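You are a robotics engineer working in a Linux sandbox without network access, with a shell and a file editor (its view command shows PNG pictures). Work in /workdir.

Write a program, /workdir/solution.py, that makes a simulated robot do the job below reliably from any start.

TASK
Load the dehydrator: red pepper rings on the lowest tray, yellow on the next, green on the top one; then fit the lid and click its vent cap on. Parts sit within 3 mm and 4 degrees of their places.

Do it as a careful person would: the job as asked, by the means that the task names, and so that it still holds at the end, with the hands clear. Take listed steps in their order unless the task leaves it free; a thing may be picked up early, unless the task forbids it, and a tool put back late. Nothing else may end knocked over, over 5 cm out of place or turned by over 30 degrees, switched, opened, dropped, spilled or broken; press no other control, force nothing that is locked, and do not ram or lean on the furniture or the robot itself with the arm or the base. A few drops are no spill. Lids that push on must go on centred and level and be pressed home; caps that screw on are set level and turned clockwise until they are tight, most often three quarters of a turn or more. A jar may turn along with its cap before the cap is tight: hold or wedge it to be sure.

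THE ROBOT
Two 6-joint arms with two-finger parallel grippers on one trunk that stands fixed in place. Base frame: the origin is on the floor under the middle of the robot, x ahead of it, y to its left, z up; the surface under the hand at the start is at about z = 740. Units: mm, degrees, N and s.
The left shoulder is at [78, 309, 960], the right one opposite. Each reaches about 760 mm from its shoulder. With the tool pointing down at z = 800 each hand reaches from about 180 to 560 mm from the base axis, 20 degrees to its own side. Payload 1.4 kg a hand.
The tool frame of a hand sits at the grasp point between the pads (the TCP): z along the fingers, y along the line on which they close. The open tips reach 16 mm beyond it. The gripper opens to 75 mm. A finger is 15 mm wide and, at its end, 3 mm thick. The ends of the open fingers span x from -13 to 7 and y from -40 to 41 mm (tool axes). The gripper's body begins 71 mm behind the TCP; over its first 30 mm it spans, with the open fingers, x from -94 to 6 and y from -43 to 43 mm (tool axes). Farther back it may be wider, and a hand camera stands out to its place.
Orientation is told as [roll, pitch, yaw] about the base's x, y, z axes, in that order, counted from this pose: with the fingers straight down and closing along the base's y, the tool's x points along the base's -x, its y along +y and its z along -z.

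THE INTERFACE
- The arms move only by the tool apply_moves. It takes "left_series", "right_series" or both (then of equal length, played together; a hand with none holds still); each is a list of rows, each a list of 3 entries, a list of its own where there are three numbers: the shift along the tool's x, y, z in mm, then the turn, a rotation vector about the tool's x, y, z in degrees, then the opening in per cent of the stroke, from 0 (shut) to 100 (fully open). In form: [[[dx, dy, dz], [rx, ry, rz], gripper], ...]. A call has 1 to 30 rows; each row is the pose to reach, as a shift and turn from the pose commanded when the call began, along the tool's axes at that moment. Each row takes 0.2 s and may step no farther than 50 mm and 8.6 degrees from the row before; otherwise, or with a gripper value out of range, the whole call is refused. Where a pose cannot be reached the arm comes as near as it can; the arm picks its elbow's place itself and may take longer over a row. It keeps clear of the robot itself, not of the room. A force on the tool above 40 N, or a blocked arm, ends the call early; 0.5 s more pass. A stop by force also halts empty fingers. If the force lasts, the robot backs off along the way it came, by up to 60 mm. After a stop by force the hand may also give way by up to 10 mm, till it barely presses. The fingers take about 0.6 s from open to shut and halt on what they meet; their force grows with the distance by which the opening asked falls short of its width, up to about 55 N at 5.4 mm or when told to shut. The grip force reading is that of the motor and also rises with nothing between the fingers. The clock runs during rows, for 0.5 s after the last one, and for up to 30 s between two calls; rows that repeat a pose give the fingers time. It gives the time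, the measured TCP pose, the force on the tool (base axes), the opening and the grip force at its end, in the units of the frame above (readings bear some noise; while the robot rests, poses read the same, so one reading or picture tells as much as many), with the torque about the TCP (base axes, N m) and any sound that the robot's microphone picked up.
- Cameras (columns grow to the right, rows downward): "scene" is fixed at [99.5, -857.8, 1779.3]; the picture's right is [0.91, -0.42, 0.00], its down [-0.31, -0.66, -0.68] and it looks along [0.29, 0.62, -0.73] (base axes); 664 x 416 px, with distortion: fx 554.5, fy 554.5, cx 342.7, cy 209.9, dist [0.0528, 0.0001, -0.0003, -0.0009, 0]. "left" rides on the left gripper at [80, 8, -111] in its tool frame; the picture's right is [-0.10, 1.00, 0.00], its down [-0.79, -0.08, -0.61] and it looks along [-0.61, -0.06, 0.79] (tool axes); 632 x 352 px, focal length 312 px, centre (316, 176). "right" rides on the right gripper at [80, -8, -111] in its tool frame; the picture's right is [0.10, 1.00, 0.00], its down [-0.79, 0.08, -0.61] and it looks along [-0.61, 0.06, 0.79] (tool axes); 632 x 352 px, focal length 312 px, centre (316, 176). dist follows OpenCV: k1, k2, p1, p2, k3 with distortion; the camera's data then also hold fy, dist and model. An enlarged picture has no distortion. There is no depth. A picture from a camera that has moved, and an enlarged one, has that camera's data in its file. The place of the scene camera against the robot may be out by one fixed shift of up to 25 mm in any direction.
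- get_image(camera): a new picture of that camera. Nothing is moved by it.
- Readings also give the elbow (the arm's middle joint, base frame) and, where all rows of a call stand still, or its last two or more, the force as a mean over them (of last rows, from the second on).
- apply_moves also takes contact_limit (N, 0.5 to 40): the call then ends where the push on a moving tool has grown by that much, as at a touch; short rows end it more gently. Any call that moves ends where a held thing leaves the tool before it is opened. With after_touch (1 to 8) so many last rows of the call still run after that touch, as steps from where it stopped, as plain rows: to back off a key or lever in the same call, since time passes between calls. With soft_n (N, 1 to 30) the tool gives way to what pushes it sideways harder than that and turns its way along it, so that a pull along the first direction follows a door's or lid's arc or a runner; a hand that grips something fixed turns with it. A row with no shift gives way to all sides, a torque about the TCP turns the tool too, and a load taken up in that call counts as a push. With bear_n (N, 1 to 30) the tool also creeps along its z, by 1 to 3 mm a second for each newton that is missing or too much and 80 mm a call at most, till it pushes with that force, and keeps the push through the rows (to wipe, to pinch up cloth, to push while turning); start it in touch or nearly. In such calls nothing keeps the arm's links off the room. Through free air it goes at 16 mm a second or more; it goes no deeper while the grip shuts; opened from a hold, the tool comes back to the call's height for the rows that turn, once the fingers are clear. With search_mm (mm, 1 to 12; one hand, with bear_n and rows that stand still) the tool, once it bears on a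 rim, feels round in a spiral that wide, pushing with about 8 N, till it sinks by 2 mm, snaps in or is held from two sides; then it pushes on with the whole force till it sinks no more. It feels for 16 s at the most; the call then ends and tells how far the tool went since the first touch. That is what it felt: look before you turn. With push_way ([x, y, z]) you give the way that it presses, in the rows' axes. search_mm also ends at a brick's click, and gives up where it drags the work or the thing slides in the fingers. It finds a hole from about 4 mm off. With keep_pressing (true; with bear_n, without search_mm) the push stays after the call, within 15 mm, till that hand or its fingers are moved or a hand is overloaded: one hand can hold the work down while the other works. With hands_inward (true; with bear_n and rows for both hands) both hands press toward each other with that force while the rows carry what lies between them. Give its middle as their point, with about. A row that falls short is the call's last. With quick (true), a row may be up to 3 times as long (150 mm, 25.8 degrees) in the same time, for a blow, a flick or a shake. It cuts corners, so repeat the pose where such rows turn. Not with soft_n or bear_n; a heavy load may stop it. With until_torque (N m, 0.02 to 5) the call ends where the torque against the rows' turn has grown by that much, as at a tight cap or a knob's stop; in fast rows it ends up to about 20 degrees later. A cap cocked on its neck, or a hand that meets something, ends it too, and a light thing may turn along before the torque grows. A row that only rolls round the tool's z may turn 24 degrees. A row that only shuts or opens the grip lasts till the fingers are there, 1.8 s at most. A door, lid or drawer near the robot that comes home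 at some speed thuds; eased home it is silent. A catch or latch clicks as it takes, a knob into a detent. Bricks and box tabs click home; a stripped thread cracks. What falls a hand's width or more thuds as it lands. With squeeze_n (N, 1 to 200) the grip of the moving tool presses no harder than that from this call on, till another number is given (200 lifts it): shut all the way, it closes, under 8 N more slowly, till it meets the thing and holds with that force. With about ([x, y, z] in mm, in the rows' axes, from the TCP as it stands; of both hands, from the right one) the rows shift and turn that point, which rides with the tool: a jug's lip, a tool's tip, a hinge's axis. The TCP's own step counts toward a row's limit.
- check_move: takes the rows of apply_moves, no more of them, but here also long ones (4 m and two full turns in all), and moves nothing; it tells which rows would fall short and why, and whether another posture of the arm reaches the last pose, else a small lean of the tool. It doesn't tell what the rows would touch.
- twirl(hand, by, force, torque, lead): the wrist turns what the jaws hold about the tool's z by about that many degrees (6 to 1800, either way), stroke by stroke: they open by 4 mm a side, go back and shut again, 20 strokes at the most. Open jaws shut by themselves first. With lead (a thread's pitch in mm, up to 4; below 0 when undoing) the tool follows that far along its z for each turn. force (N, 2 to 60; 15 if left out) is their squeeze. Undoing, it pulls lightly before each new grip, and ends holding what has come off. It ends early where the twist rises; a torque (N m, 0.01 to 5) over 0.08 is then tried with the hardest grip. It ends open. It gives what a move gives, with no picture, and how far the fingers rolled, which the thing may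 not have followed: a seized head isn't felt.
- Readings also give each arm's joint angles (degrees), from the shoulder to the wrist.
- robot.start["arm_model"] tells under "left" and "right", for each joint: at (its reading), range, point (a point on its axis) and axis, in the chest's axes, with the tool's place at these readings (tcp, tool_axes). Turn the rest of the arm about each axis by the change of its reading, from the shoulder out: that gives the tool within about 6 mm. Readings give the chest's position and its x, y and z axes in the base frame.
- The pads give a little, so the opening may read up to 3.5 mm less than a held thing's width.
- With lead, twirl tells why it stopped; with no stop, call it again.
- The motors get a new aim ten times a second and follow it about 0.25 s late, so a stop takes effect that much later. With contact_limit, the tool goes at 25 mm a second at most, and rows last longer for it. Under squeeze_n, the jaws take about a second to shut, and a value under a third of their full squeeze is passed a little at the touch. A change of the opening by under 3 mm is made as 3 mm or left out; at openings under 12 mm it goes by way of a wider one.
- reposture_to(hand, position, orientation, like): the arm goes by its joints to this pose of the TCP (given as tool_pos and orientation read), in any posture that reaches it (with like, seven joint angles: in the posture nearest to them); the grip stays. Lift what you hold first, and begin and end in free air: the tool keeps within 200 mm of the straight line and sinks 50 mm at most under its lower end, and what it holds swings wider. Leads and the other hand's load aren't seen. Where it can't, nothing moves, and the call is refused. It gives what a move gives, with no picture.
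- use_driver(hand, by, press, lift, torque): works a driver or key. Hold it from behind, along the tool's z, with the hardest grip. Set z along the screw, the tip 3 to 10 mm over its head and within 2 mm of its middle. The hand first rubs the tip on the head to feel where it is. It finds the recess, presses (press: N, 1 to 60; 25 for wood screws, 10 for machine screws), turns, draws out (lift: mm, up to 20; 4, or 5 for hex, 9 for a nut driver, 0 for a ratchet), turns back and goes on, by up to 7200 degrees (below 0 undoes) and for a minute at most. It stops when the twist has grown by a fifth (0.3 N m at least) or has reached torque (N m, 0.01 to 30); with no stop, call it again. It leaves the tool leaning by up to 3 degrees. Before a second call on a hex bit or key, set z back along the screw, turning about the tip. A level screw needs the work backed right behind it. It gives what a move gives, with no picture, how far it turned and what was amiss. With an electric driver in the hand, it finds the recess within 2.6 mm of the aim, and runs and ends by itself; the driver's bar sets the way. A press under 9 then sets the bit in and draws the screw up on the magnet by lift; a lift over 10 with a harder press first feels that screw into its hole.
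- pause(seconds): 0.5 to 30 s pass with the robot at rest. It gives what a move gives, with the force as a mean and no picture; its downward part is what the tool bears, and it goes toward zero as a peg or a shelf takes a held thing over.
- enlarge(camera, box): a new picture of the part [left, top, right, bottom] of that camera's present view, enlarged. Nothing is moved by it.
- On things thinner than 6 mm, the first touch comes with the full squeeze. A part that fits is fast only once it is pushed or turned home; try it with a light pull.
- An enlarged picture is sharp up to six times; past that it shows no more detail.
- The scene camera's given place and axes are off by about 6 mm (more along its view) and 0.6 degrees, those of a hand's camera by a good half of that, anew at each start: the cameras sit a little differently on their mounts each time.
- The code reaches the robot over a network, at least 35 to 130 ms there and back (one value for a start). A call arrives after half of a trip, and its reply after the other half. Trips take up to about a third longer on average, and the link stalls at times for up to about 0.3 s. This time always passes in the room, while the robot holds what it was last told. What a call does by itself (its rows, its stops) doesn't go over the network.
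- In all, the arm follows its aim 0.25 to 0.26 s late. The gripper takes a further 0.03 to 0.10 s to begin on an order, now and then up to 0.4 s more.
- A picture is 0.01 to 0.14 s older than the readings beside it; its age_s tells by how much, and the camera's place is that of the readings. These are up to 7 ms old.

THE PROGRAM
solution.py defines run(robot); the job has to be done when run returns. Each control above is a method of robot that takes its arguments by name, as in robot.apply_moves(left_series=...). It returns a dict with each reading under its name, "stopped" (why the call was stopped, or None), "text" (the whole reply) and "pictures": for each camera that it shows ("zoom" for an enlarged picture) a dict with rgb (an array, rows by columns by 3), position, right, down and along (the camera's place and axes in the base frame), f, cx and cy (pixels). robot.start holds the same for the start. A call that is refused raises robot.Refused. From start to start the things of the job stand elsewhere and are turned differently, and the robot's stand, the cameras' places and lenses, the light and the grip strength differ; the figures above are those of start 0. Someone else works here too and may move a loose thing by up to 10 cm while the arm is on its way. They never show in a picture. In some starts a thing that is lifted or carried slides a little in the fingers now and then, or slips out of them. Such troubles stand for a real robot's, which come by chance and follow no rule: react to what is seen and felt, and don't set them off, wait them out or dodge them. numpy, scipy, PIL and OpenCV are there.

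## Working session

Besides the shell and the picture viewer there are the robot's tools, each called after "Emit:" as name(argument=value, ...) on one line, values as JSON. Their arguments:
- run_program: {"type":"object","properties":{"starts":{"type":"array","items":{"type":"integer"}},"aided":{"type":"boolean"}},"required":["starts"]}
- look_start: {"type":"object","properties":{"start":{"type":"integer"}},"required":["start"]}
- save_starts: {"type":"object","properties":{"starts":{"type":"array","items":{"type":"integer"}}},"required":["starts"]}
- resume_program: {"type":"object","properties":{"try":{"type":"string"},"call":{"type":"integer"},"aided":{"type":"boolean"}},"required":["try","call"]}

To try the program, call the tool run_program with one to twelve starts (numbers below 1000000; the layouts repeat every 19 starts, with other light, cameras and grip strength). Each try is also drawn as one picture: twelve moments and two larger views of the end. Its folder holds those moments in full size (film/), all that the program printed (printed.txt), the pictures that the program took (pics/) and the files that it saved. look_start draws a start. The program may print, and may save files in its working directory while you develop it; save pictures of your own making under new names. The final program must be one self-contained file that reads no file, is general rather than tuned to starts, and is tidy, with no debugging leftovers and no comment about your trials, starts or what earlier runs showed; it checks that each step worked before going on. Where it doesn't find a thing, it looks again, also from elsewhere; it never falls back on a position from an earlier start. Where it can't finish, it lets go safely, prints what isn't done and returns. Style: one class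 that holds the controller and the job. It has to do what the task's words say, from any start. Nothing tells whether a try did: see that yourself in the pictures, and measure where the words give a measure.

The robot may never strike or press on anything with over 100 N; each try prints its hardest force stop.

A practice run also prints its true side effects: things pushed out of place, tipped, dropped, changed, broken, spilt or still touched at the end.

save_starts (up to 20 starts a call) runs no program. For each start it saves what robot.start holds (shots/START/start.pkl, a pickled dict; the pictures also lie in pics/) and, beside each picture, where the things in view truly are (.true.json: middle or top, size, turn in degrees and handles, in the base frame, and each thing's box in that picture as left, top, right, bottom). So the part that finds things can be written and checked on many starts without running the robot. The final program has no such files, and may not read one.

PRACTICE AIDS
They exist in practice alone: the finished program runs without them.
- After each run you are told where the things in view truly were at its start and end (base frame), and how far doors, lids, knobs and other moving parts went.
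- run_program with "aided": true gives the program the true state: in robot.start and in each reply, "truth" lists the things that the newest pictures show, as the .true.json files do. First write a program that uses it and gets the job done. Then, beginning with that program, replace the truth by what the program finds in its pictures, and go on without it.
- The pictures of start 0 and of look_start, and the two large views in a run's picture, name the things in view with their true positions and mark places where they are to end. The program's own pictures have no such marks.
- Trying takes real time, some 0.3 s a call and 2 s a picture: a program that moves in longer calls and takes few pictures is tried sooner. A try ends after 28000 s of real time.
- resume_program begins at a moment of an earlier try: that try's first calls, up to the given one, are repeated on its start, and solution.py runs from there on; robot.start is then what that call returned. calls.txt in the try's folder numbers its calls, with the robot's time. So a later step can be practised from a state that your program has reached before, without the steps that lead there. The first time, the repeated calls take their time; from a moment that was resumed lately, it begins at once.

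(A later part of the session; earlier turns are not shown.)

```bash
cd /workdir; cat src/d_move.py src/e_0plan.py src/e_cal.py src/e_cal2.py
```

```text
    # ---------------------------------------------------------------- moving the soft arms

    def read(self, reply):
        for arm in self.arms:
            if arm.name + '_tool_pos' in reply:
                rot = Rotation.from_euler('xyz', reply[arm.name + '_orientation'], degrees=True).as_matrix() @ DOWN
                arm.q = self.inverse(arm, reply[arm.name + '_tool_pos'] + arm.shift, rot)
                arm.opening = reply[arm.name + '_opening']
        self.snapped |= 'heard: snap' in reply.get('text', '')

    @staticmethod
    def stretch(q):
        """How far the arm reaches out, as a share of its usual reach."""
        return (SHOULDER_OUT + UPPER_ARM * np.sin(q[1]) + FOREARM * np.sin(q[1] + q[2])) / 400

    def bias(self, errors, q):
        """By how much the joints truly stand off their readings."""
        return errors[:6] + (0, errors[12] * (self.stretch(q) - 1), 0, errors[13] * np.sin(q[1:4].sum()), errors[14] * np.sin(q[4]), 0)

    def angles(self, arm):
        return arm.q + self.bias(arm.errors, arm.q) - BACKLASH * arm.slack

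    def pose(self, arm):
        return self.forward(arm, self.angles(arm))

    @staticmethod
    def reachable(arm, q):
        """Whether true joint angles leave the commands room to lead them."""
        reading, room = q - arm.errors[:6], np.array([2, 3, 7, 3, 2, 3]) * DEG
        return ((reading > JOINT_LOW + room) & (reading < JOINT_HIGH - room)).all(-1)

    def relax(self, arm):
        """Makes the present place the commanded one, which is unknown after a call that ended early."""
        pos, rot = self.forward(arm, arm.q)
        arm.command = arm.q
        orientation = Rotation.from_matrix(rot @ DOWN).as_euler('xyz', degrees=True)
        self.read(self.robot.reposture_to(hand=arm.name, position=(pos - arm.shift).tolist(), orientation=orientation.tolist()))

    def send(self, arm, commands, **options):
        """Plays commanded joint angles as rows; tells whether all of them ran."""
        commands = np.clip(commands, JOINT_LOW, JOINT_HIGH)
        while len(commands):
            (pos, rot), (to_pos, to_rot) = self.forward(arm, arm.command), self.forward(arm, commands[:30])
            turns = self.vector(rot.T @ to_rot) / DEG
            count = np.cumprod(np.linalg.norm(turns, axis=1) < 90).sum()
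            rows = [[shift.tolist(), turn.tolist(), 100 * arm.grip / STROKE]
                    for shift, turn in zip((to_pos - pos) @ rot, turns[:count])]
            reply = self.robot.apply_moves(**{arm.name + '_series': rows}, **options)
            self.read(reply)
            arm.command, commands = commands[count - 1], commands[count:]
            if reply['stopped'] or 'as far as the arm can' in reply['text']:
                self.relax(arm)
                return False
        return True

    def rows_between(self, arm, start, end, pace=1.0):
        """Steps that are short enough for rows, and for the shoulder, which lets the hand dip if it has to lift fast."""
        start, end = np.clip([start, end], JOINT_LOW, JOINT_HIGH)
        pos, rot = self.forward(arm, np.linspace(start, end, 9))
        longest = np.linalg.norm(np.diff(pos, axis=0), axis=1).max()
        widest = np.linalg.norm(self.vector(np.swapaxes(rot[:-1], 1, 2) @ rot[1:]), axis=1).max()
        count = int(np.ceil(max(8 * longest / 45, 8 * widest / (7 * DEG), (start - end)[1] / (3 * DEG), 1e-3) / pace))
        return list(np.linspace(start, end, count + 1)[1:])

    def load(self, q):
        """Factors on the friction bands: the shoulder's grows as the arm reaches out."""
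        return np.array([1, self.stretch(q), 1, 1, 1, 1])

    def follow(self, arm, path, pace=1.0, learning=0.4):
        """Moves through true joint angles and tells whether the arm got through.

        Each command leads its joint by what friction holds it back. The last bit is crept, so that the
        joints' play ends on a known side, and then the commands return to the middle of the friction band."""
        reading, command, slack, commands = arm.q, arm.command, arm.slack, []
        for goal in path:
            goal = goal - self.bias(arm.errors, goal - arm.errors[:6])
            change = goal - (reading - BACKLASH * slack)
            way = np.sign(change) * (abs(change) > 0.04 * DEG)
            trail = np.select([way > 0, way < 0], arm.band, arm.band.mean(0))
            start, start_slack, slack = reading, slack, np.where(way != 0, way, slack)
            reading = np.where(way != 0, goal + BACKLASH * way, reading)
            taut, end = start - 0.8 * trail * self.load(start), reading - trail * self.load(reading)
            straight = (end - taut) * CREEP / max(abs(end - taut).max(), CREEP)
            short = end - (straight if pace < 0.5 else np.clip(end - taut, -CREEP, CREEP))
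            commands += self.rows_between(arm, command, taut) + self.rows_between(arm, taut, short, pace)
            command = short
        parked = reading - arm.band.mean(0) * self.load(reading)
        done = self.send(arm, commands + [*np.linspace(short, end, 4), end, end] + self.rows_between(arm, end, parked))
        arm.slack = np.clip(start_slack + (arm.q - start) / BACKLASH, -1, 1)
        if done and reading[2] > 22 * DEG:
            change = learning * np.clip(arm.q - reading, -0.7 * DEG, 0.7 * DEG) / self.load(reading) * [way > 0, way < 0]
            arm.band = np.clip(arm.band + change, FRICTION_BAND - 0.8 * DEG, FRICTION_BAND + 0.8 * DEG)
        return done

    def settle(self, arm, pos, rot, weights, about=0 * UP, tries=5):
        """Corrects the tool's pose, by those joints that promise most, till its miss is under 1.

        The miss is the shift of the tool's point `about` and the turn, times the six weights.
        Returns the number of moves that this took."""
        for moves_made in range(tries):
            q = self.angles(arm)
            at, axes = self.forward(arm, q + np.vstack([np.zeros(6), 1e-4 * np.eye(6)]))
            misses = np.c_[pos - at + (rot - axes) @ about, self.vector(rot @ np.swapaxes(axes, 1, 2))] * weights
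            miss, moves = misses[0], (misses[0] - misses[1:]).T / 1e-4
            least, best = miss @ miss, None
            if least < 1:
                return moves_made
            for chosen in itertools.product((0, 1), repeat=6):
                part = moves * chosen
                step = np.linalg.solve(part.T @ part + 100 * np.eye(6), part.T @ miss)
                expected = ((miss - part @ step) ** 2).sum() + ((part * JERK) ** 2).sum()
                if expected < least and abs(step).max() > 0.04 * DEG:
                    least, best = expected, step
            if best is None or not self.follow(arm, [q + best], pace=0.3, learning=0.7):
                return moves_made
        return tries

    def reach(self, arm, pos, rot):
        """Joint angles for a tool pose; the fingers lean outward a little if the elbow or the wrist needs it."""
        leans = np.outer(np.arange(0, 10, 0.5) * DEG, np.cross(pos - arm.axis, UP) / self.gap(pos, arm.axis))
        q = self.inverse(arm, pos, self.matrix(leans) @ rot, LEAST_BEND - DEG)
        q = q[np.argmax(np.r_[(q[:-1, 2] > LEAST_BEND - DEG / 2) & (q[:-1, 3] - arm.errors[3] < JOINT_HIGH[3] - 2 * DEG), True])]
        return np.clip(q, JOINT_LOW + arm.errors[:6], JOINT_HIGH + arm.errors[:6])

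    def move_to(self, arm, pos, rot, pace=0.15, learning=0.4):
        return self.follow(arm, [self.reach(arm, pos, rot)], pace, learning)

    def rise(self, arm, height=HOVER, **options):
        pos, rot = self.pose(arm)
        return self.move_to(arm, pos + height * UP, rot, **options)

    def ease(self, arm, target, height):
        """Moves the held thing straight up or down to that height over the target, so slowly that the joints keep in step."""
        self.rise(arm, (target.pos - self.carried(arm).pos)[2] + height, pace=0.06, learning=0)

    def set_grip(self, arm, opening, **options):
        arm.grip = float(np.clip(opening, 0, STROKE))
        self.send(arm, [arm.command] * 3, **options)

    # ---------------------------------------------------------------- keeping clear

    @staticmethod
    def hand_balls(arm, opening):
        """Balls (x, y, z, radius) in the tool's frame that cover the hand, with room for its errors."""
        balls = [(88, arm.axis[1] / 38, -124, 21), (60, 0, -120, 21), (30, 0, -110, 22), (-44, 0, -130, 40), (-60, 0, -175, 48), (-44, 0, -235, 45)]
        balls += itertools.product(np.linspace(-98, 0, 6), np.linspace(-40, 40, 5), [-78], [17])
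        for z in (16, 11, 5, -2, -10, -20, -32, -44, -56):
            back, thick = (np.interp(-z, (-16, 10, 35, 68), sizes) for sizes in ((-6, -22, -48, -94), (3, 6, 15, 25)))
            widths = np.outer((-1, 1), (opening / 2, opening / 2 + thick)).ravel()
            balls += itertools.product(np.linspace(back, 6, 2 + int((6 - back) / 12)), widths, [z], [(16 - z) / 14])
        return np.array(balls, float)

    @staticmethod
    def held_balls(held):
        angle = np.linspace(0, 2 * np.pi, 36, endpoint=False)
        edge = np.c_[np.cos(angle), np.sin(angle), 0 * angle] * RADIUS[held.kind] - HEIGHT[held.kind] * UP
        return np.c_[held.pos + edge @ held.rot.T, 0 * angle]

    def clearance(self, pos, rot, balls, skip=()):
        """For each tool pose, the least distance of the balls from the table, the robot's body and the things."""
        points = pos[:, None] + balls[:, :3] @ np.swapaxes(rot, 1, 2)
        least = np.minimum(points[..., 2] - TABLE_Z, np.maximum(points[..., 0] - PLATFORM_X, points[..., 2] - PLATFORM_Z) - 10)
        least = np.minimum(least, self.gap(abs(points), self.left.axis) - SHOULDER_RADIUS)
        low, high = points.min((0, 1)) - 80, points.max((0, 1)) + 80
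        for thing in self.things:
            if any(thing is other for other in skip) or self.gap(np.clip(thing.pos, low, high), thing.pos) > RADIUS[thing.kind]:
                continue
            local = (points - thing.pos) @ thing.rot
            radius = np.hypot(local[..., 0], local[..., 1])
            for inner, outer, top in SOLIDS.get(thing.kind, [(0, RADIUS[thing.kind], 0)]):
                aside, above = np.maximum(inner - radius, radius - outer), local[..., 2] - top
                least = np.minimum(least, np.where((aside > 0) & (above > 0), np.hypot(aside, above), np.maximum(aside, above)))
        if self.board is not None:
            edges = self.board - np.roll(self.board, 1, axis=0)
            outward = edges[:, ::-1] * (1, -1) / np.linalg.norm(edges, axis=1, keepdims=True)
            aside = (points[..., :2] @ outward.T - (self.board * outward).sum(1)).max(-1)
            least = np.minimum(least, np.where(balls[:, 3] > 10, np.maximum(aside, points[..., 2] - BOARD_Z), np.inf))
        if self.stack:
            least = np.minimum(least, self.card_distance(points))
        return (least - balls[:, 3]).min(1)

    def card_distance(self, points):
        """The instruction card leans back behind the base."""
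        before = 0.92 * (self.card_foot - points[..., 0]) + 0.39 * (points[..., 2] - TABLE_Z)
        return np.maximum(before, abs(points[..., 1] - self.base.pos[1]) - CARD_HALF_WIDTH)

    def hidden(self, arm, pos, rot, point):
        """For each tool pose, whether the stack stands between the hand's camera and a point beside it."""
        if not self.stack or self.gap(point, self.base.pos) < RADIUS['base']:
            return np.zeros(pos.shape[:-1], bool)
        line = np.linspace(point, pos + rot @ arm.camera.mount, 30)
        return ((self.gap(line, self.base.pos) < RADIUS['base'] + 8) & (line[..., 2] < self.stack[-1].pos[2] + 8)).any(0)

    def travel(self, arm, goal):
        """Goes to true joint angles over everything on the way, no higher than it must."""
        start, balls = self.angles(arm), self.hand_balls(arm, max(arm.grip, arm.opening))
        if arm.held:
            balls = np.vstack([balls, self.held_balls(arm.held)])
        pos, rot = self.forward(arm, np.array([start, goal]))
        first, last = np.minimum(self.clearance(pos, rot, balls) - 4, TRAVEL_ROOM)
        wanted, least, path = np.interp(range(40), (0, 7, 32, 39), (first, TRAVEL_ROOM, TRAVEL_ROOM, last)), np.inf, []
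        for height in np.arange(pos[:, 2].min(), 1060, 15):
            lifted = [q if at[2] >= height else self.reach(arm, np.r_[at[:2], height], axes) for q, at, axes in zip((start, goal), pos, rot)]
            lack = np.maximum(wanted - self.clearance(*self.forward(arm, np.linspace(*lifted, 40)), balls), 0)
            if lack.max() + lack.mean() < least - 1:
                least, path = lack.max() + lack.mean(), [q for q, end in zip(lifted, (start, goal)) if abs(q - end).max() > 0.3 * DEG]
            if least < 1:
                break
        return self.follow(arm, path + [goal], pace=0.7 if arm.held else 1.0)

    def hover(self, arm, pos, rot):
        return self.travel(arm, self.reach(arm, pos + HOVER * UP, rot))

    def viewpoint(self, arm, target, distance, turn=0, tilt=0, side=0):
        """Safe joint angles for a picture of the target, as near as may be to the view asked for (in degrees)."""
        more, farther, around = np.array(list(itertools.product(
            np.arange(-32, 52, 4), (0, -40, 40, -80, 80, 140, 200), (0, -30, 30, -60, 60, -90, 90)))).T
        rot = self.tool_axes(self.heading(target - arm.axis) + (turn + around) * DEG, (tilt + more) * DEG) @ self.turn(0, side * DEG)
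        sight = arm.camera.axes @ (0, -0.233, 0.972)
        pos = target - np.einsum('nij,nj->ni', rot, arm.camera.mount + np.outer(distance + farther, sight))
        q = self.inverse(arm, pos, rot)
        cost = abs(more) + abs(farther) / 8 + 60 * (around != 0) + abs(around) / 3 + 200 * self.hidden(arm, pos, rot, target)
        good = self.reachable(arm, q) & (pos[:, 2] > 860) & (pos[:, 0] > 185) & (self.gap(pos, arm.axis) > 150)
        if good.any():
            good[good] = self.clearance(pos[good], rot[good], self.hand_balls(arm, STROKE)) > 35
        return q[np.argmin(np.where(good, cost, np.inf))] if good.any() else None

    def park(self, arm):
        side = np.sign(arm.axis[1])
        self.travel(arm, self.inverse(arm, arm.axis + (260, 150 * side, 960), self.tool_axes(0.5 * side, 0.0)))

    def use(self, arm):
        """Gets the other arm out of the way if it isn't."""
        other = self.right if arm is self.left else self.left
        if abs(self.pose(other)[0][1]) < 400:
            self.park(other)

    def look_at(self, arm, target, distance, *angles):
        q = self.viewpoint(arm, target, distance, *angles)
        if q is None:
            return None
        self.use(arm)
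        self.travel(arm, q)
        return self.look(arm)

    # ---------------------------------------------------------------- calibration

    def find_fingertips(self, views):
        """Pixels of the open fingers' front corners, from pictures with different backgrounds."""
        view, tips = views[0], []
        brightest = np.sort([v.grey for v in views], axis=0)[-2:].mean(0)
        for side, part in zip((-1, 1), self.gripper_parts(STROKE, 0.0)[1::3]):
            tip = self.project(view, view.tcp + view.tool @ (FINGERTIP * (1, side, 1)))
            shape = np.ones((4 * 37, 4 * 41), 'f4')
            corners = self.project(view, view.tcp + part @ view.tool.T) - tip + (20.5, 12.5)
            cv2.fillConvexPoly(shape, cv2.convexHull(np.round(4 * corners - 0.5).astype('i4')), 0)
            left, top = np.round(tip - (60, 52)).astype(int)
            region = brightest[top:top + 117, left:left + 121]
            region = np.minimum(region, np.percentile(region, 3) + 60)
            score = cv2.matchTemplate(cv2.resize(region, None, fx=4, fy=4), shape, cv2.TM_CCOEFF_NORMED)
            row, column, best = next(self.peaks(score, 1, 1))
            if best < 0.8:
                return None
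            tips.append((left + 20 + column / 4, top + 12 + row / 4))
        return np.array(tips)

    def adjust(self, arm, views):
        """Fits the arm's errors to its views of the base and of its fingertips; returns the worst miss.

        The right arm is also shifted so that it sees the base where the left one does."""
        def misses(errors):
            for view in views:
                self.place_camera(view, errors)
            places = np.array([view.pos + view.rot @ view.target for view in views])
            middle = np.r_[places[:, :2].mean(0), TABLE_Z + HEIGHT['base']]
            leans = np.array([view.rot[:2] @ view.normal for view in views])
            tips = views[0].tcp + (FINGERTIP * [(1, -1, 1), (1, 1, 1)]) @ views[0].tool.T
            tips = np.zeros(4) if seen_tips is None else (self.project(views[0], tips) - seen_tips).ravel()
            shift = arm.shift + (self.base.pos - middle) * (arm is self.right)
            return np.r_[(places - middle).ravel(), leans.ravel() / (0.2 * DEG), tips / 0.4, errors / ERROR_SPREAD, shift / 5]

        seen_tips = self.find_fingertips(views)
        result = least_squares(misses, arm.errors, x_scale=ERROR_SPREAD)
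        shift = 5 * result.fun[-3:] * (1, 1, 0)
        arm.errors, arm.axis, arm.shift, arm.calibrated = result.x, arm.axis - arm.shift + shift, shift, True
        for view in views:
            self.place_camera(view)
        return abs(result.fun[:3 * len(views)]).max()

    def search_base(self):
        for patch in sorted(PATCHES[:9], key=lambda patch: self.gap(patch, self.left.axis + (420, 0, 0))):
            view = self.look_at(self.left, patch + 50 * UP, 380)
            base = view and self.find_base(view, patch + 50 * UP, 220)
            if base:
                return base
        raise Trouble('the base was not found')

    def calibrate(self, arm):
        """Looks at the base from many sides to learn where the hand and its camera truly are."""
        views, target = [], self.base.pos
        for aim in CALIBRATION_VIEWS[arm.name]:
            view = self.look_at(arm, target, *aim)
            base = view and self.find_base(view, target, 150)
            if base:
                view.target, view.normal = (base.pos - view.pos) @ view.rot, base.rot[:, 2] @ view.rot
                views.append(view)
        if len(views) < 5:
            return False
        rim = self.outlines['base'][:120, :3] * 0.985
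        colour = np.vstack([self.sample(view.rgb, self.project(view, view.pos + view.rot @ view.target + rim)) for view in views])
        colour = colour[(colour.max(1) < 245) & (colour.min(1) > 60)].mean(0)
        arm.white = (arm.white * colour.mean() / colour).astype('f4')
        worst = self.adjust(arm, views)
        if arm is self.left:
            self.base.pos, self.base.rot = np.mean([view.pos + view.rot @ view.target for view in views], 0), np.eye(3)
        return worst < 6
```

```bash
cd /workdir; cat src/f_track.py src/g_grip.py
```

```text
    # ---------------------------------------------------------------- keeping track of things

    def inside_board(self, point):
        """How far inside the cutting board's outline the point is (below 0: outside)."""
        return -1e3 if self.board is None else cv2.pointPolygonTest(self.board, (float(point[0]), float(point[1])), True)

    def inside_table(self, point):
        return min(*(point[:2] - self.table[0]), *(self.table[1] - point[:2]))

    def floor(self, point):
        return BOARD_Z if self.inside_board(point) > 0 else TABLE_Z

    def floor_map(self, views, images, centre, half):
        """A plan of what the images show on a level, each place taken from the nearest views."""
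        total = count = 0
        for view, image in zip(views, images):
            plan, seen, cells = self.plan_view(self.hiding(view, self.stack), image, centre, half, 4)
            weight = seen * (400 / np.linalg.norm(cells - view.pos, axis=2)) ** 6
            total, count = total + weight * plan, count + weight
        return total / (count + 1e-6), cells

    def map_table(self, views):
        """Finds the board, which is the largest patch of light wood, the table's edges and the card's foot."""
        tints = [self.tints(view.rgb) for view in views]
        light, cells = self.floor_map(views, [tint.board * (1 - tint.pepper) for tint in tints], np.array([450, 0, BOARD_Z]), 450)
        _, patches, sizes, _ = cv2.connectedComponentsWithStats(cv2.morphologyEx((light > 0.5).astype('u1'), cv2.MORPH_OPEN, np.ones((5, 5))))
        if len(sizes) > 1 and sizes[1:, 4].max() > 1000:
            self.board = cv2.boxPoints(cv2.minAreaRect(cells[patches == 1 + sizes[1:, 4].argmax(), :2].astype('f4')))
        grey, cells = self.floor_map(views, [tint.grey - 0.45 for tint in tints], np.r_[self.base.pos[:2], TABLE_Z], 700)
        xs, ys, wood = cells[0, :, 0], cells[:, 0, 1], grey < 0
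        self.table = np.array([line[share > 0.35 * share.max()][[0, -1]] for line, share in ((xs, wood.mean(0)), (ys, wood.mean(1)))]).T
        covered = ((grey > 0)[abs(ys - self.base.pos[1]) < 112].mean(0) > 0.6) & (xs > self.base.pos[0] + RADIUS['base'] + 10)
        self.card_foot = xs[covered.argmax()] - 5

    def hiding(self, view, things):
        """A copy of the view in which what these things cover counts as not in sight."""
        free, circle = view.free.copy(), self.turn(2, np.arange(0, 360, 12) * DEG)[:, :, 0]
        for thing in things:
            edges = np.vstack([(RADIUS[thing.kind] + 1) * circle - depth * UP for depth in (0, HEIGHT[thing.kind])])
            corners = np.clip(self.project(view, thing.pos + edges @ thing.rot.T), -9999, 9999)
            cv2.fillConvexPoly(free, cv2.convexHull(corners.astype('i4')), 0)
        return Record(**{**vars(view), 'free': free})

    def loose(self, *kinds):
        return [thing for thing in self.things if thing.kind in kinds and not thing.placed]

    def forget(self, thing):
        self.things = [other for other in self.things if other is not thing]

    def note(self, view, centre, half, kinds=LOOSE, nearest_wins=False):
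        """Brings the list of loose things up to date with a picture; returns those that it shows."""
        shown = []
        for found in self.discover(self.hiding(view, self.stack), np.r_[centre[:2], (TABLE_Z + BOARD_Z) / 2], half, kinds):
            found.placed, found.range = False, np.linalg.norm(found.pos - view.pos) ** 2 / (view.pos - found.pos)[2] / found.shown
            alike = COLOURS if found.kind in COLOURS else ('tray', 'lid') if found.kind != 'cap' else ('cap',)
            known = min(self.loose(*alike), key=lambda thing: self.gap(thing.pos, found.pos), default=None)
            if known is None or self.gap(known.pos, found.pos) > 1.4 * RADIUS[found.kind]:
                known = found
                self.things.append(found)
            elif found.kind == 'lid' != known.kind or nearest_wins and found.range > known.range:
                continue
            vars(known).update(vars(found))
            shown.append(known)
        return shown

    def nearer_arm(self, point):
        return self.left if point[1] > 100 else self.right

    def survey(self):
        """Looks over the whole table for the board and the loose things."""
        views = [self.look_at(self.nearer_arm(patch), patch, 360) for patch in PATCHES[::-1]]
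        self.map_table([view for view in views if view])
        for view, patch in zip(views, PATCHES[::-1]):
            if view:
                self.note(view, patch, 250, nearest_wins=True)
        for kind in LOOSE:
            self.search(kind, COUNT[kind])

    def search(self, kind, count):
        """Looks from ever new sides, first at the stack and near it, till so many loose things of the kind are known."""
        for turn in (35, -35) if len(self.stack) > 1 else ():
            if len(self.loose(kind)) < count:
                self.note_top(self.overview(300, turn), COLOURS if kind in COLOURS else [kind])
        for turn, patch in itertools.product((30, -30, 5), sorted(PATCHES, key=lambda patch: self.gap(patch, self.base.pos))):
            view = len(self.loose(kind)) < count and self.look_at(self.nearer_arm(patch), patch, 330, turn)
            if view:
                self.note(view, patch, 250)
        return len(self.loose(kind)) >= count

    def inspect(self, arm, thing):
        """Looks closely at a loose thing and its neighbours; forgets it if it is seen to be no longer there."""
        missed = False
        for turn, distance in ((0, 150), (25, 260)):
            view = self.look_at(arm, thing.pos, distance + 2 * RADIUS[thing.kind], turn)
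            if view and (self.refit(view, thing) if self.is_on_top(thing) else
                         any(thing is other for other in self.note(view, thing.pos, 140))):
                return True
            missed |= bool(view)
        if missed:
            self.forget(thing)
        return not missed

    # ---------------------------------------------------------------- choosing grips

    def grips(self, kind):
        """Tool poses in a thing's own frame, by heading and tilt."""
        heading, tilt = np.meshgrid(np.arange(0, 2 * np.pi - 0.01, GRIPS[kind].step), TILTS, indexing='ij')
        back = -9 * np.sin(tilt)
        height = -GRIPS[kind].depth + 16 * np.cos(tilt) + 6 * abs(np.sin(tilt))
        return np.stack([back * np.cos(heading), back * np.sin(heading), height], -1), self.tool_axes(heading, tilt)

    def pose_costs(self, arm, pos, rot, opening, skip, least_room=1.5):
        """How awkward tool poses are, for the arm and among the things; infinite where they are impossible."""
        q = self.inverse(arm, pos, rot)
        cost = (0.015 * abs(q[..., 5]) + 0.03 * abs(q[..., 4]) + 0.1 * np.maximum(40 * DEG - q[..., 2], 0)) / DEG
        cost += (np.arccos(np.clip(-rot[..., 2, 2], -1, 1)) / (25 * DEG)) ** 2
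        for at, axes in arm.failures:
            cost += 4 * (self.gap(pos, at) < 30) * ((rot * axes).sum((-1, -2)) > 1 + 2 * np.cos(25 * DEG))
        good = self.reachable(arm, q) & (q[..., 2] > LEAST_BEND) & self.reachable(arm, self.inverse(arm, pos + 15 * UP, rot))
        if good.any():
            room = self.clearance(pos[good] + 4 * UP, rot[good], self.hand_balls(arm, opening), skip)
            cost[good] += np.where(room > least_room, 0.6 * np.maximum(7 - room, 0), np.inf)
        return np.where(good, cost, np.inf)

    def grip_costs(self, arm, thing, at=None):
        """The cost of each grip for taking the thing, or for setting it down at a pose."""
        (pos, rot), pose, small = self.grips(thing.kind), at or thing, RADIUS[thing.kind] < 50
        pos, rot = pose.pos + pos @ pose.rot.T, pose.rot @ rot
        cost = self.pose_costs(arm, pos, rot, WIDTH[thing.kind] + 10 if at else GRIPS[thing.kind].opening, [thing] if at or small else [])
        if thing.kind in COLOURS:
            cost += np.resize([0, 1.2, 1.6, 1.2, 1.6, 1.2], len(cost))[:, None]
        return np.where(small & self.hidden(arm, pos + 15 * UP, rot, pose.pos), np.inf, cost)

    def best_grip(self, arm, thing, target=None):
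        """The cheapest grip that also lets the hand set the thing down at the target, as (cost, pos, rot)."""
        cost = self.grip_costs(arm, thing)
        if target:
            alike = round(SYMMETRY[thing.kind] / GRIPS[thing.kind].step)
            placing = self.grip_costs(arm, thing, target) + np.where(abs(TILTS) > GRIPS[thing.kind].most_tilt + DEG, np.inf, 0)
            cost += np.resize(placing.reshape(-1, alike, len(TILTS)).min(0), cost.shape)
        best = np.unravel_index(cost.argmin(), cost.shape)
        pos, rot = self.grips(thing.kind)
        return Record(cost=cost[best], pos=pos[best], rot=rot[best])

    def handiest(self, arm, target):
        """The target, turned as the held thing's shape allows and the arm likes best; None if it is out of reach."""
        turned = target.rot @ self.turn(2, np.arange(0, 2 * np.pi - 0.01, SYMMETRY[target.kind]))
        rot = turned @ arm.held.rot.T
        cost = self.pose_costs(arm, target.pos - rot @ arm.held.pos, rot, arm.opening + 4, [], -2.0)
        return Record(kind=target.kind, pos=target.pos, rot=turned[cost.argmin()]) if cost.min() < np.inf else None

    def free_spots(self, kind, near, ignore=None):
        """Flat and clear places on the table that the left arm reaches well, the best first."""
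        radius, spots = RADIUS[kind], []
        others = [other for other in self.things if other is not ignore]
        for spot in np.array(list(itertools.product(range(260, 540, 15), range(-210, 720, 15))), float):
            room = min(self.gap(spot, other.pos) - RADIUS[other.kind] - radius - 50 * (other is self.base) for other in others)
            inside, reach = self.inside_board(spot), self.gap(spot, self.left.axis)
            flat = not -radius - 28 < inside < 22 + radius / 5 and self.inside_table(spot) > 40 + radius / 3
            if room > 12 and flat and 300 < reach < 560 and spot[0] > PLATFORM_X + 45 + radius:
                cost = abs(reach - 430) / 60 + self.gap(spot, near) / 200 + max(40 - room, 0) / 10 + max(330 - spot[0], 0) / 30
                spots.append((cost, np.r_[spot, self.floor(spot) + HEIGHT[kind]]))
        return [Record(kind=kind, pos=spot, rot=self.turn(2, self.heading(spot - self.left.axis)))
                for _, spot in sorted(spots, key=lambda spot: spot[0])]

    def cost_there(self, arm, thing, there):
        """The cost of taking the thing if it lay at another pose."""
        things, self.things = self.things, [there if other is thing else other for other in self.things]
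        cost, self.things = self.best_grip(arm, there).cost, things
        return cost

    def plan_relay(self, arm, thing):
        """A grip, and a spot on the table from which the left arm takes the thing with ease."""
        taking, (pos, rot), tried, plans = self.grip_costs(arm, thing), self.grips(thing.kind), [], []
        for there in self.free_spots(thing.kind, thing.pos, thing) if taking.min() < np.inf else ():
            if self.gap(there.pos, arm.axis) > 620 or any(self.gap(there.pos, other) < 40 for other in tried):
                continue
            tried.append(there.pos)
            cost = taking + self.grip_costs(arm, thing, there).min(0)
            best = np.unravel_index(cost.argmin(), cost.shape)
            total = cost[best] + self.cost_there(self.left, thing, there)
            if total < np.inf:
                plans.append(Record(arm=arm, cost=total, pos=pos[best], rot=rot[best], target=there))
            if len(tried) > 25 or len(plans) > 3:
                break
        return min(plans, key=lambda plan: plan.cost, default=None)

    def slide(self, thing, way, length):
        """The points of a slide that bends round the base; None if the thing would meet another, the board's edge or the card."""
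        along, radius = np.linspace(0, length, 1 + length // 20), RADIUS[thing.kind]
        points = thing.pos + np.outer(along, way)
        least = np.minimum(self.gap(thing.pos, self.base.pos) + along / 4, RADIUS['base'] + radius + 20)
        points += (points - self.base.pos) * (1, 1, 0) * np.maximum(least / self.gap(points, self.base.pos) - 1, 0)[:, None]
        rooms = [self.gap(points, other.pos) - RADIUS[other.kind] for other in self.things if other is not thing and not other.placed]
        rooms += [self.card_foot - points[:, 0], np.array([self.inside_table(point) - 50 + radius for point in points])]
        if self.floor(thing.pos) == TABLE_Z:
            rooms.append(np.array([-self.inside_board(point) for point in points]))
        clear = all(room.min() > min(room[0] - 2, radius + 8) for room in rooms)
        return points if clear and self.gap(points[1:], points[:-1]).max() < 30 else None

    def strokes(self, thing):
        """Slides that make the thing easier to take, or at least bring it nearer, as (cost, points), the best first."""
        strokes = []
        for way, length in itertools.product(self.turn(2, np.arange(60, 301, 20) * DEG)[:, :, 0], (50, 80, 120, 160)):
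            points = self.slide(thing, way, length)
            if points is not None:
                there = Record(kind=thing.kind, pos=points[-1], rot=thing.rot)
                gain = self.gap(thing.pos, self.left.axis) - self.gap(there.pos, self.left.axis)
                cost = min(*(self.cost_there(arm, thing, there) for arm in self.arms), 25 - gain / 10 if gain > 20 else np.inf)
                strokes.append((cost + length / 40, points))
        return sorted(strokes, key=lambda stroke: stroke[0])

    def plan_drag(self, arm, thing):
        """A stroke of the shut fingers' tips that draws the thing to where a hand can take it."""
        out, depth, _ = DRAGS[thing.kind]
        toward, tilt, roll = np.array(list(itertools.product(range(-90, 91, 18), range(5, 56, 5), range(-110, 111, 22)))).T * DEG
        rot = self.tool_axes(self.heading(thing.pos - arm.axis) + toward, tilt) @ self.turn(2, toward - roll)
        tip = FINGERTIP[2] * rot[..., 2] - np.outer(FINGERTIP[0] * abs(rot[:, 2, 0]) - depth, UP)
        blind, best = self.hidden(arm, thing.pos - tip + 20 * UP, rot, thing.pos), Record(cost=np.inf)
        first = 0 if out else self.pose_costs(arm, thing.pos - tip + 4 * UP, rot, 0.0, [thing], 3.0)
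        for after, points in self.strokes(thing) if np.isfinite(first).any() else ():
            way = (points[-1] - points[0]) / self.gap(points[-1], points[0])
            cost = after + first / 2 + 4 * blind + 4 * np.maximum(-rot[..., 2] @ way, 0)
            stations = [(points[-1] + 15 * way, [thing]), (points[len(points) // 2], [thing])] + [(points[0], [])] * bool(out)
            for point, skip in stations:
                hopeful = cost < best.cost
                cost[hopeful] += self.pose_costs(arm, point + out * way - tip[hopeful] + 4 * UP, rot[hopeful], 0.0, skip, 3.0) / 2
            if cost.min() < best.cost:
                index = cost.argmin()
                best = Record(arm=arm, cost=cost[index], start=out * way - tip[index], rot=rot[index], path=points - points[0], blind=blind[index])
        return best if best.cost < np.inf else None
```

```bash
cd /workdir; cat src/h_stack.py src/j_job.py
```

```text
    # ---------------------------------------------------------------- the dehydrator

    def refit(self, view, thing, reach=6, spread=(4, 4 * DEG), turns=(0.0,)):
        """Corrects the pose of a thing from the picture; tells whether it is there."""
        found = self.locate(view, thing, reach, spread, turns)
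        if found.match < 0.85 * LEAST_MATCH[thing.kind] or found.shown < 0.1:
            return False
        if thing.kind in COLOURS and found.match < 0.65 and self.ring_colour(view, found) is None:
            return False
        thing.pos, thing.rot, thing.match = found.pos, found.rot, found.match
        if thing.kind == 'tray':
            self.turn_to_spokes(view, thing)
        return True

    def is_on_top(self, thing):
        top = self.stack[-1]
        return self.gap(thing.pos, top.pos) < 100 and thing.pos[2] - top.pos[2] > (15 if RADIUS[thing.kind] > 50 else -22) and thing is not top

    def on_top(self):
        return list(filter(self.is_on_top, self.things))

    def has_room(self, found):
        """Whether a thing can be where it seems to be: not in a known one, nor, if it is a ring, in the tray's hub."""
        top = self.stack[-1]
        if found.kind in COLOURS and top.kind == 'tray' and found.pos[2] < top.pos[2] - 8:
            return self.gap(found.pos, top.pos) > 38 and all(self.gap(found.pos, thing.pos) > 45 for thing in self.on_top())
        return all(self.gap(found.pos, thing.pos) > 20 for thing in self.on_top() if RADIUS[thing.kind] == RADIUS[found.kind])

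    def note_top(self, view, kinds):
        """Adds those things to the list that the picture shows on top of the stack."""
        for found in self.discover(view, self.stack[-1].pos - FOOT_DEPTH[kinds[0]] * UP, 90, kinds) if view else ():
            if self.is_on_top(found) and self.has_room(found):
                self.things.append(Record(**vars(found), placed=False, range=0.0))

    def shift_stack(self, shift):
        for thing in [thing for thing in self.things if thing.placed or self.is_on_top(thing)]:
            thing.pos = thing.pos + shift

    def refit_stack(self, view):
        """Moves the idea of the dehydrator to where this picture shows its top; returns that shift.

        The lid's edge alone, with its tube hidden by the cap, tells neither its height nor its lean."""
        top = Record(**vars(self.stack[-1]))
        covers = self.on_top() + ([self.carried(view.arm)] if view.arm.held else [])
        spread = (0.1, 0.03 * DEG) if top.kind == 'lid' and covers else (4, 4 * DEG)
        if not self.refit(self.hiding(view, covers), top, 6, spread):
            return None
        shift = top.pos - self.stack[-1].pos
        self.shift_stack(shift)
        return shift

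    def turn_base(self):
        """Finds the base's turn by its label: first with both hands, then with the left one facing it."""
        def sight(arm, front, aside):
            label = self.base.pos + self.turn(2, front) @ (RADIUS['base'] - 25, 0, -20)
            turn = np.clip(self.wrap(front + np.pi - self.heading(label - arm.axis)) / DEG, -60, 60)
            view, top = self.look_at(arm, label, 260, turn + aside, 30), Record(**vars(self.stack[-1]))
            if view:
                self.refit(view, top)
            return view and (view, self.base.pos + top.pos - self.stack[-1].pos)

        sights = [sight(arm, self.heading(arm.axis - self.base.pos), 0) for arm in self.arms[::-1]]
        front = self.front_of_base(filter(None, sights))
        sights = [sight(self.left, front, aside) for aside in (-15, 15)]
        closer = self.front_of_base(filter(None, sights))
        self.base.rot = self.turn(2, closer if abs(self.wrap(closer - front)) < 6 * DEG else front)

    def overview(self, distance=250, turn=0):
        return self.look_at(self.left, self.stack[-1].pos - (12, 0, 10), distance, turn, -4)

    def find_stack(self):
        """Looks at the dehydrator from above, and follows it if it was moved; returns the picture."""
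        for distance, turn in ((250, 0), (360, 0), (360, 30)):
            top, view = self.stack[-1], self.overview(distance, turn)
            if view and self.refit_stack(view) is not None:
                return view
            for middle in self.circle_votes(view, top.kind, top.pos, 130, 0.2) if view else ():
                moved = Record(kind=top.kind, pos=middle, rot=top.rot)
                if self.refit(view, moved) and abs(moved.pos[2] - top.pos[2]) < 8:
                    self.shift_stack(moved.pos - top.pos)
                    self.turn_base()
                    self.gauge = None
                    return self.find_stack()
        raise Trouble('the dehydrator was not found again')

    def place_on_top(self, kind):
        return Record(kind=kind, pos=self.stack[-1].pos + RISE[kind] * UP, rot=self.base.rot)

    def check_part(self, kind):
        """Looks whether a tray, the lid or the cap has come to lie on the stack, and adds it if it sits in its place."""
        if sum(thing.kind == kind for thing in self.things) < COUNT[kind]:
            self.note_top(self.overview(320), [kind])
        place, part = self.place_on_top(kind), next(filter(self.is_on_top, self.loose(kind)), None)
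        if part is None:
            self.find_stack()
            return False
        view = self.overview(290)
        if not (view and self.refit(self.look(self.left, part.pos, 40) if kind == 'cap' else view, part)):
            self.forget(part)
        elif self.is_seated(part, place) and (self.snapped or kind != 'cap'):
            self.shift_stack((part.pos - place.pos) * (1, 1, 0))
            part.pos, part.rot, part.placed = self.place_on_top(kind).pos, self.level(part.rot), True
            self.stack.append(part)
        return part.placed

    def is_seated(self, part, place):
        return self.gap(part.pos, place.pos) < 8 and abs(part.pos[2] - place.pos[2]) + RADIUS[part.kind] / 2 * self.lean(part.rot) < 3.4

    def measure_drift(self):
        """Finds how far the play of the parts has let the top of the stack wander off the base's axis.

        All these pictures are taken from one pose, reached the same way, so the arm's errors cancel."""
        arm, top, rise = self.left, Record(**vars(self.stack[-1])), (self.stack[-1].pos - self.base.pos)[2]
        self.gauge = self.gauge or Record(q=self.viewpoint(arm, self.base.pos + (-12, 0, 100), 240, 0, -4), foot=None)
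        self.use(arm)
        self.travel(arm, self.gauge.q + 2 * DEG)
        self.follow(arm, [self.gauge.q], pace=0.3)
        view, self.drift = self.look(arm, top.pos, RADIUS[top.kind] + 12), np.zeros(3)
        if not self.refit(self.hiding(view, self.on_top()), top):
            return
        if self.gauge.foot is None or self.gap(top.pos, self.gauge.foot) > PLAY * len(self.stack):
            self.gauge.foot = top.pos - rise * UP
        self.drift = (self.along_sight(view, top.pos, self.gauge.foot[2] + rise) - self.gauge.foot) * (1, 1, 0)

    def ring_places(self, colour):
        middle = self.stack[-1].pos - self.drift / 2 + (HEIGHT[colour] - GRID_DEPTH) * UP
        spokes = (self.base.rot @ self.turn(2, np.arange(45, 360, 90) * DEG))[:, :, 0]
        return [Record(kind=colour, pos=middle + RING_PLACE * spoke, rot=self.base.rot) for spoke in spokes]

    def offset(self, ring, place):
        """How far a ring is off its place, as a share of what the job allows."""
        turn = self.wrap(self.heading((place.rot.T @ ring.rot)[:, 0]), SYMMETRY[ring.kind])
        return max(self.gap(ring.pos, place.pos) / MOST_SHIFT, abs(turn) / MOST_TURN)

    def in_place(self, ring, place):
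        """Measures a ring and the top tray from close by, and tells whether the ring lies well enough."""
        view = self.look_at(self.left, ring.pos, 190, 0, -12)
        shift = view and self.refit_stack(view)
        if shift is None:
            return False
        place.pos = place.pos + shift
        ring.pos, ring.rot = np.r_[ring.pos[:2], place.pos[2]], self.level(ring.rot)
        seen = self.refit(self.look(self.left, ring.pos, 34), ring, 3, (0.02, 0.02 * DEG), np.arange(-6, 7, 3) * DEG)
        return seen and self.offset(ring, place) < (0.8 if ring.placed else 0.6)

    def check_rings(self, colour):
        """Looks which rings lie on the top tray, and returns the places that still lack theirs."""
        def on_tray():
            return [thing for thing in self.on_top() if thing.kind in COLOURS]

        view, turns = self.find_stack(), np.arange(-8, 9, 4) * DEG
        unseen = [ring for ring in on_tray() if not (self.refit(view, ring, 4, (0.2, 0.5 * DEG), turns) and ring.match > 0.5)]
        for ring in unseen:
            self.forget(ring)
        self.note_top(view, COLOURS)
        self.things += [ring for ring in unseen if ring.placed and self.has_room(ring)]
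        rings = on_tray()
        for ring in rings:
            place = min(self.ring_places(colour), key=lambda place: self.gap(place.pos, ring.pos))
            if not ring.placed or self.offset(ring, place) > 1.2 or len(rings) == COUNT[colour]:
                ring.placed = ring.kind == colour and self.offset(ring, place) < 2.5 and self.in_place(ring, place)
        return [place for place in self.ring_places(colour) if not any(ring.placed and self.gap(ring.pos, place.pos) < 9 for ring in rings)]

    # ---------------------------------------------------------------- the job

    def prepare(self):
        """Calibrates both arms and finds all things."""
        for arm in self.arms:
            self.relax(arm)
        self.base = self.search_base()
        self.base.placed = True
        self.things = [self.base]
        for arm in self.arms:
            if not self.calibrate(arm) and not self.calibrate(arm):
                raise Trouble(f'the {arm.name} arm could not be calibrated')
        self.stack, self.card_foot = [self.base], self.base.pos[0] + 170
        self.survey()
        self.turn_base()

    def relay(self, thing):
        """Brings a thing into the left arm's easy reach, or nearer to it; tells whether there was a way."""
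        for planner in (self.plan_relay, self.plan_drag)[:1 + (thing.kind in DRAGS)]:
            plan = min(filter(None, (planner(arm, thing) for arm in self.arms)), key=lambda plan: plan.cost, default=None)
            if plan is None:
                continue
            plan = self.inspect(plan.arm, thing) and planner(plan.arm, thing)
            if plan and planner == self.plan_drag:
                self.drag(thing, plan)
            elif plan and self.take(plan.arm, thing, plan) and not self.set_down(plan.arm, plan.target):
                self.set_aside(plan.arm)
            if plan is not None:
                return True
        return False

    def choose(self, things, targets):
        """The handiest grip by which the left arm can bring one of the things to one of the targets."""
        choices = [Record(thing=thing, target=target, **vars(self.best_grip(self.left, thing, target)))
                   for thing, target in itertools.product(things, targets)]
        return min(choices, key=lambda choice: choice.cost)

    def fetch(self, kind, targets):
        """Takes a thing of the kind into the left hand, relaying it if need be, and carries it over a target.

        Returns that target, or None if a step failed; the hand is then empty."""
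        arm = self.left
        for _ in range(5):
            if not self.search(kind, 1):
                raise Trouble(f'a {NAMES[kind]} was not found')
            things = list(filter(self.is_on_top, self.loose(kind))) or self.loose(kind)
            choice = self.choose(things, targets)
            if choice.cost < HANDY or not any(map(self.relay, sorted(things, key=lambda thing: self.gap(thing.pos, arm.axis)))):
                break
        else:
            return None
        on_top = self.is_on_top(choice.thing)
        if not (on_top or self.inspect(arm, choice.thing)):
            return None
        choice = self.choose([choice.thing], targets)
        if choice.cost == np.inf or not (on_top or kind in COLOURS or self.rehearse(choice)) or not self.take(arm, choice.thing, choice):
            return None
        target = self.handiest(arm, choice.target)
        if target and self.carry_to(arm, target):
            return target
        self.set_aside(arm)
        return None

    def rehearse(self, choice):
        """Measures the dehydrator from just over the pose in which the hand will fit a part that hides it."""
        arm, target = self.left, choice.target
        arm.held = Record(kind=target.kind, pos=-choice.pos @ choice.rot, rot=choice.rot.T)
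        target, arm.grip = self.handiest(arm, target), STROKE
        pose, arm.held = self.tool_for(arm, target, 15), None
        self.hover(arm, *pose)
        if self.refit_stack(self.look(arm)) is not None:
            self.move_to(arm, *pose)
        shift = self.refit_stack(self.look(arm))
        self.rise(arm)
        choice.target.pos = self.place_on_top(target.kind).pos
        return shift is not None

    def centre_top(self, most):
        """Nudges the top of the stack onto the base's axis if it is farther off than that; tells whether it was."""
        self.measure_drift()
        was_off = np.linalg.norm(self.drift) > most
        for _ in range(3):
            if np.linalg.norm(self.drift) > most:
                self.nudge(self.left, -self.drift)
                self.measure_drift()
        return was_off

    def add_part(self, kind):
        """Fits a tray, the lid or the cap onto the stack."""
        fit = self.click_on if kind == 'cap' else self.seat
        for _ in range(10):
            if self.check_part(kind):
                self.centre_top(MOST_DRIFT)
                return
            self.clear_base()
            if self.gauge is None:
                self.measure_drift()
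            target = self.fetch(kind, [self.place_on_top(kind)])
            if target and fit(self.left, target):
                self.let_go(self.left)
            elif target:
                self.set_aside(self.left)
        raise Trouble(f'the {NAMES[kind]} could not be fitted')

    def lay_rings(self, colour):
        """Lays four rings of the colour on the top tray, and again where one is off its place."""
        for _ in range(20):
            empty = self.check_rings(colour)
            if not empty:
                return
            target = self.fetch(colour, empty)
            if target and self.guide(self.left, target, 3):
                self.let_go(self.left)
            elif target:
                self.set_aside(self.left)
        raise Trouble(f'the {colour} rings could not all be laid')

    def add_rings(self, colour):
        self.lay_rings(colour)
        if self.centre_top(1.5 * MOST_DRIFT):
            self.lay_rings(colour)

    def clear_base(self):
        """Moves the rings that have strayed onto the stack, and the small things that the full stack would put out of reach."""
        tall = Record(kind='base', pos=self.base.pos + (3 * RISE['tray'] + 5) * UP, rot=np.eye(3), placed=True)
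        for _ in range(8):
            strays = list(filter(self.is_on_top, self.loose(*COLOURS)))
            beside = [thing for thing in self.loose(*COLOURS, 'cap') if 100 < self.gap(thing.pos, tall.pos) < 320]
            self.things, self.stack = self.things + [tall], self.stack + [tall]
            cut_off = [thing for thing in beside if min(self.best_grip(arm, thing).cost for arm in self.arms) > EASY]
            self.forget(self.stack.pop())
            if not any(map(self.relay, strays + cut_off)):
                return

    def work(self):
        """Does the steps in their order; where one fails, lets go and tells what is left."""
        steps = [('find the parts', self.prepare)]
        for colour in COLOURS:
            steps += [(f'fit the tray for the {colour} rings', partial(self.add_part, 'tray')),
                      (f'lay the {colour} rings', partial(self.add_rings, colour))]
        steps += [('fit the lid', partial(self.add_part, 'lid')), ('click the vent cap on', partial(self.add_part, 'cap'))]
        try:
            while steps:
                steps[0][1]()
                del steps[0]
        except (Trouble, self.robot.Refused) as trouble:
            print(f'Stopped: {trouble}. Not done: ' + '; '.join(name for name, _ in steps) + '.')
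        for arm in self.arms:
            self.withdraw(arm)

    def withdraw(self, arm):
        """Sets down what the hand still holds and takes it out of the way."""
        try:
            if arm.held:
                self.set_aside(arm)
            self.park(arm)
        except (Trouble, self.robot.Refused) as trouble:
            print(f'The {arm.name} hand could not be cleared: {trouble}.')
```

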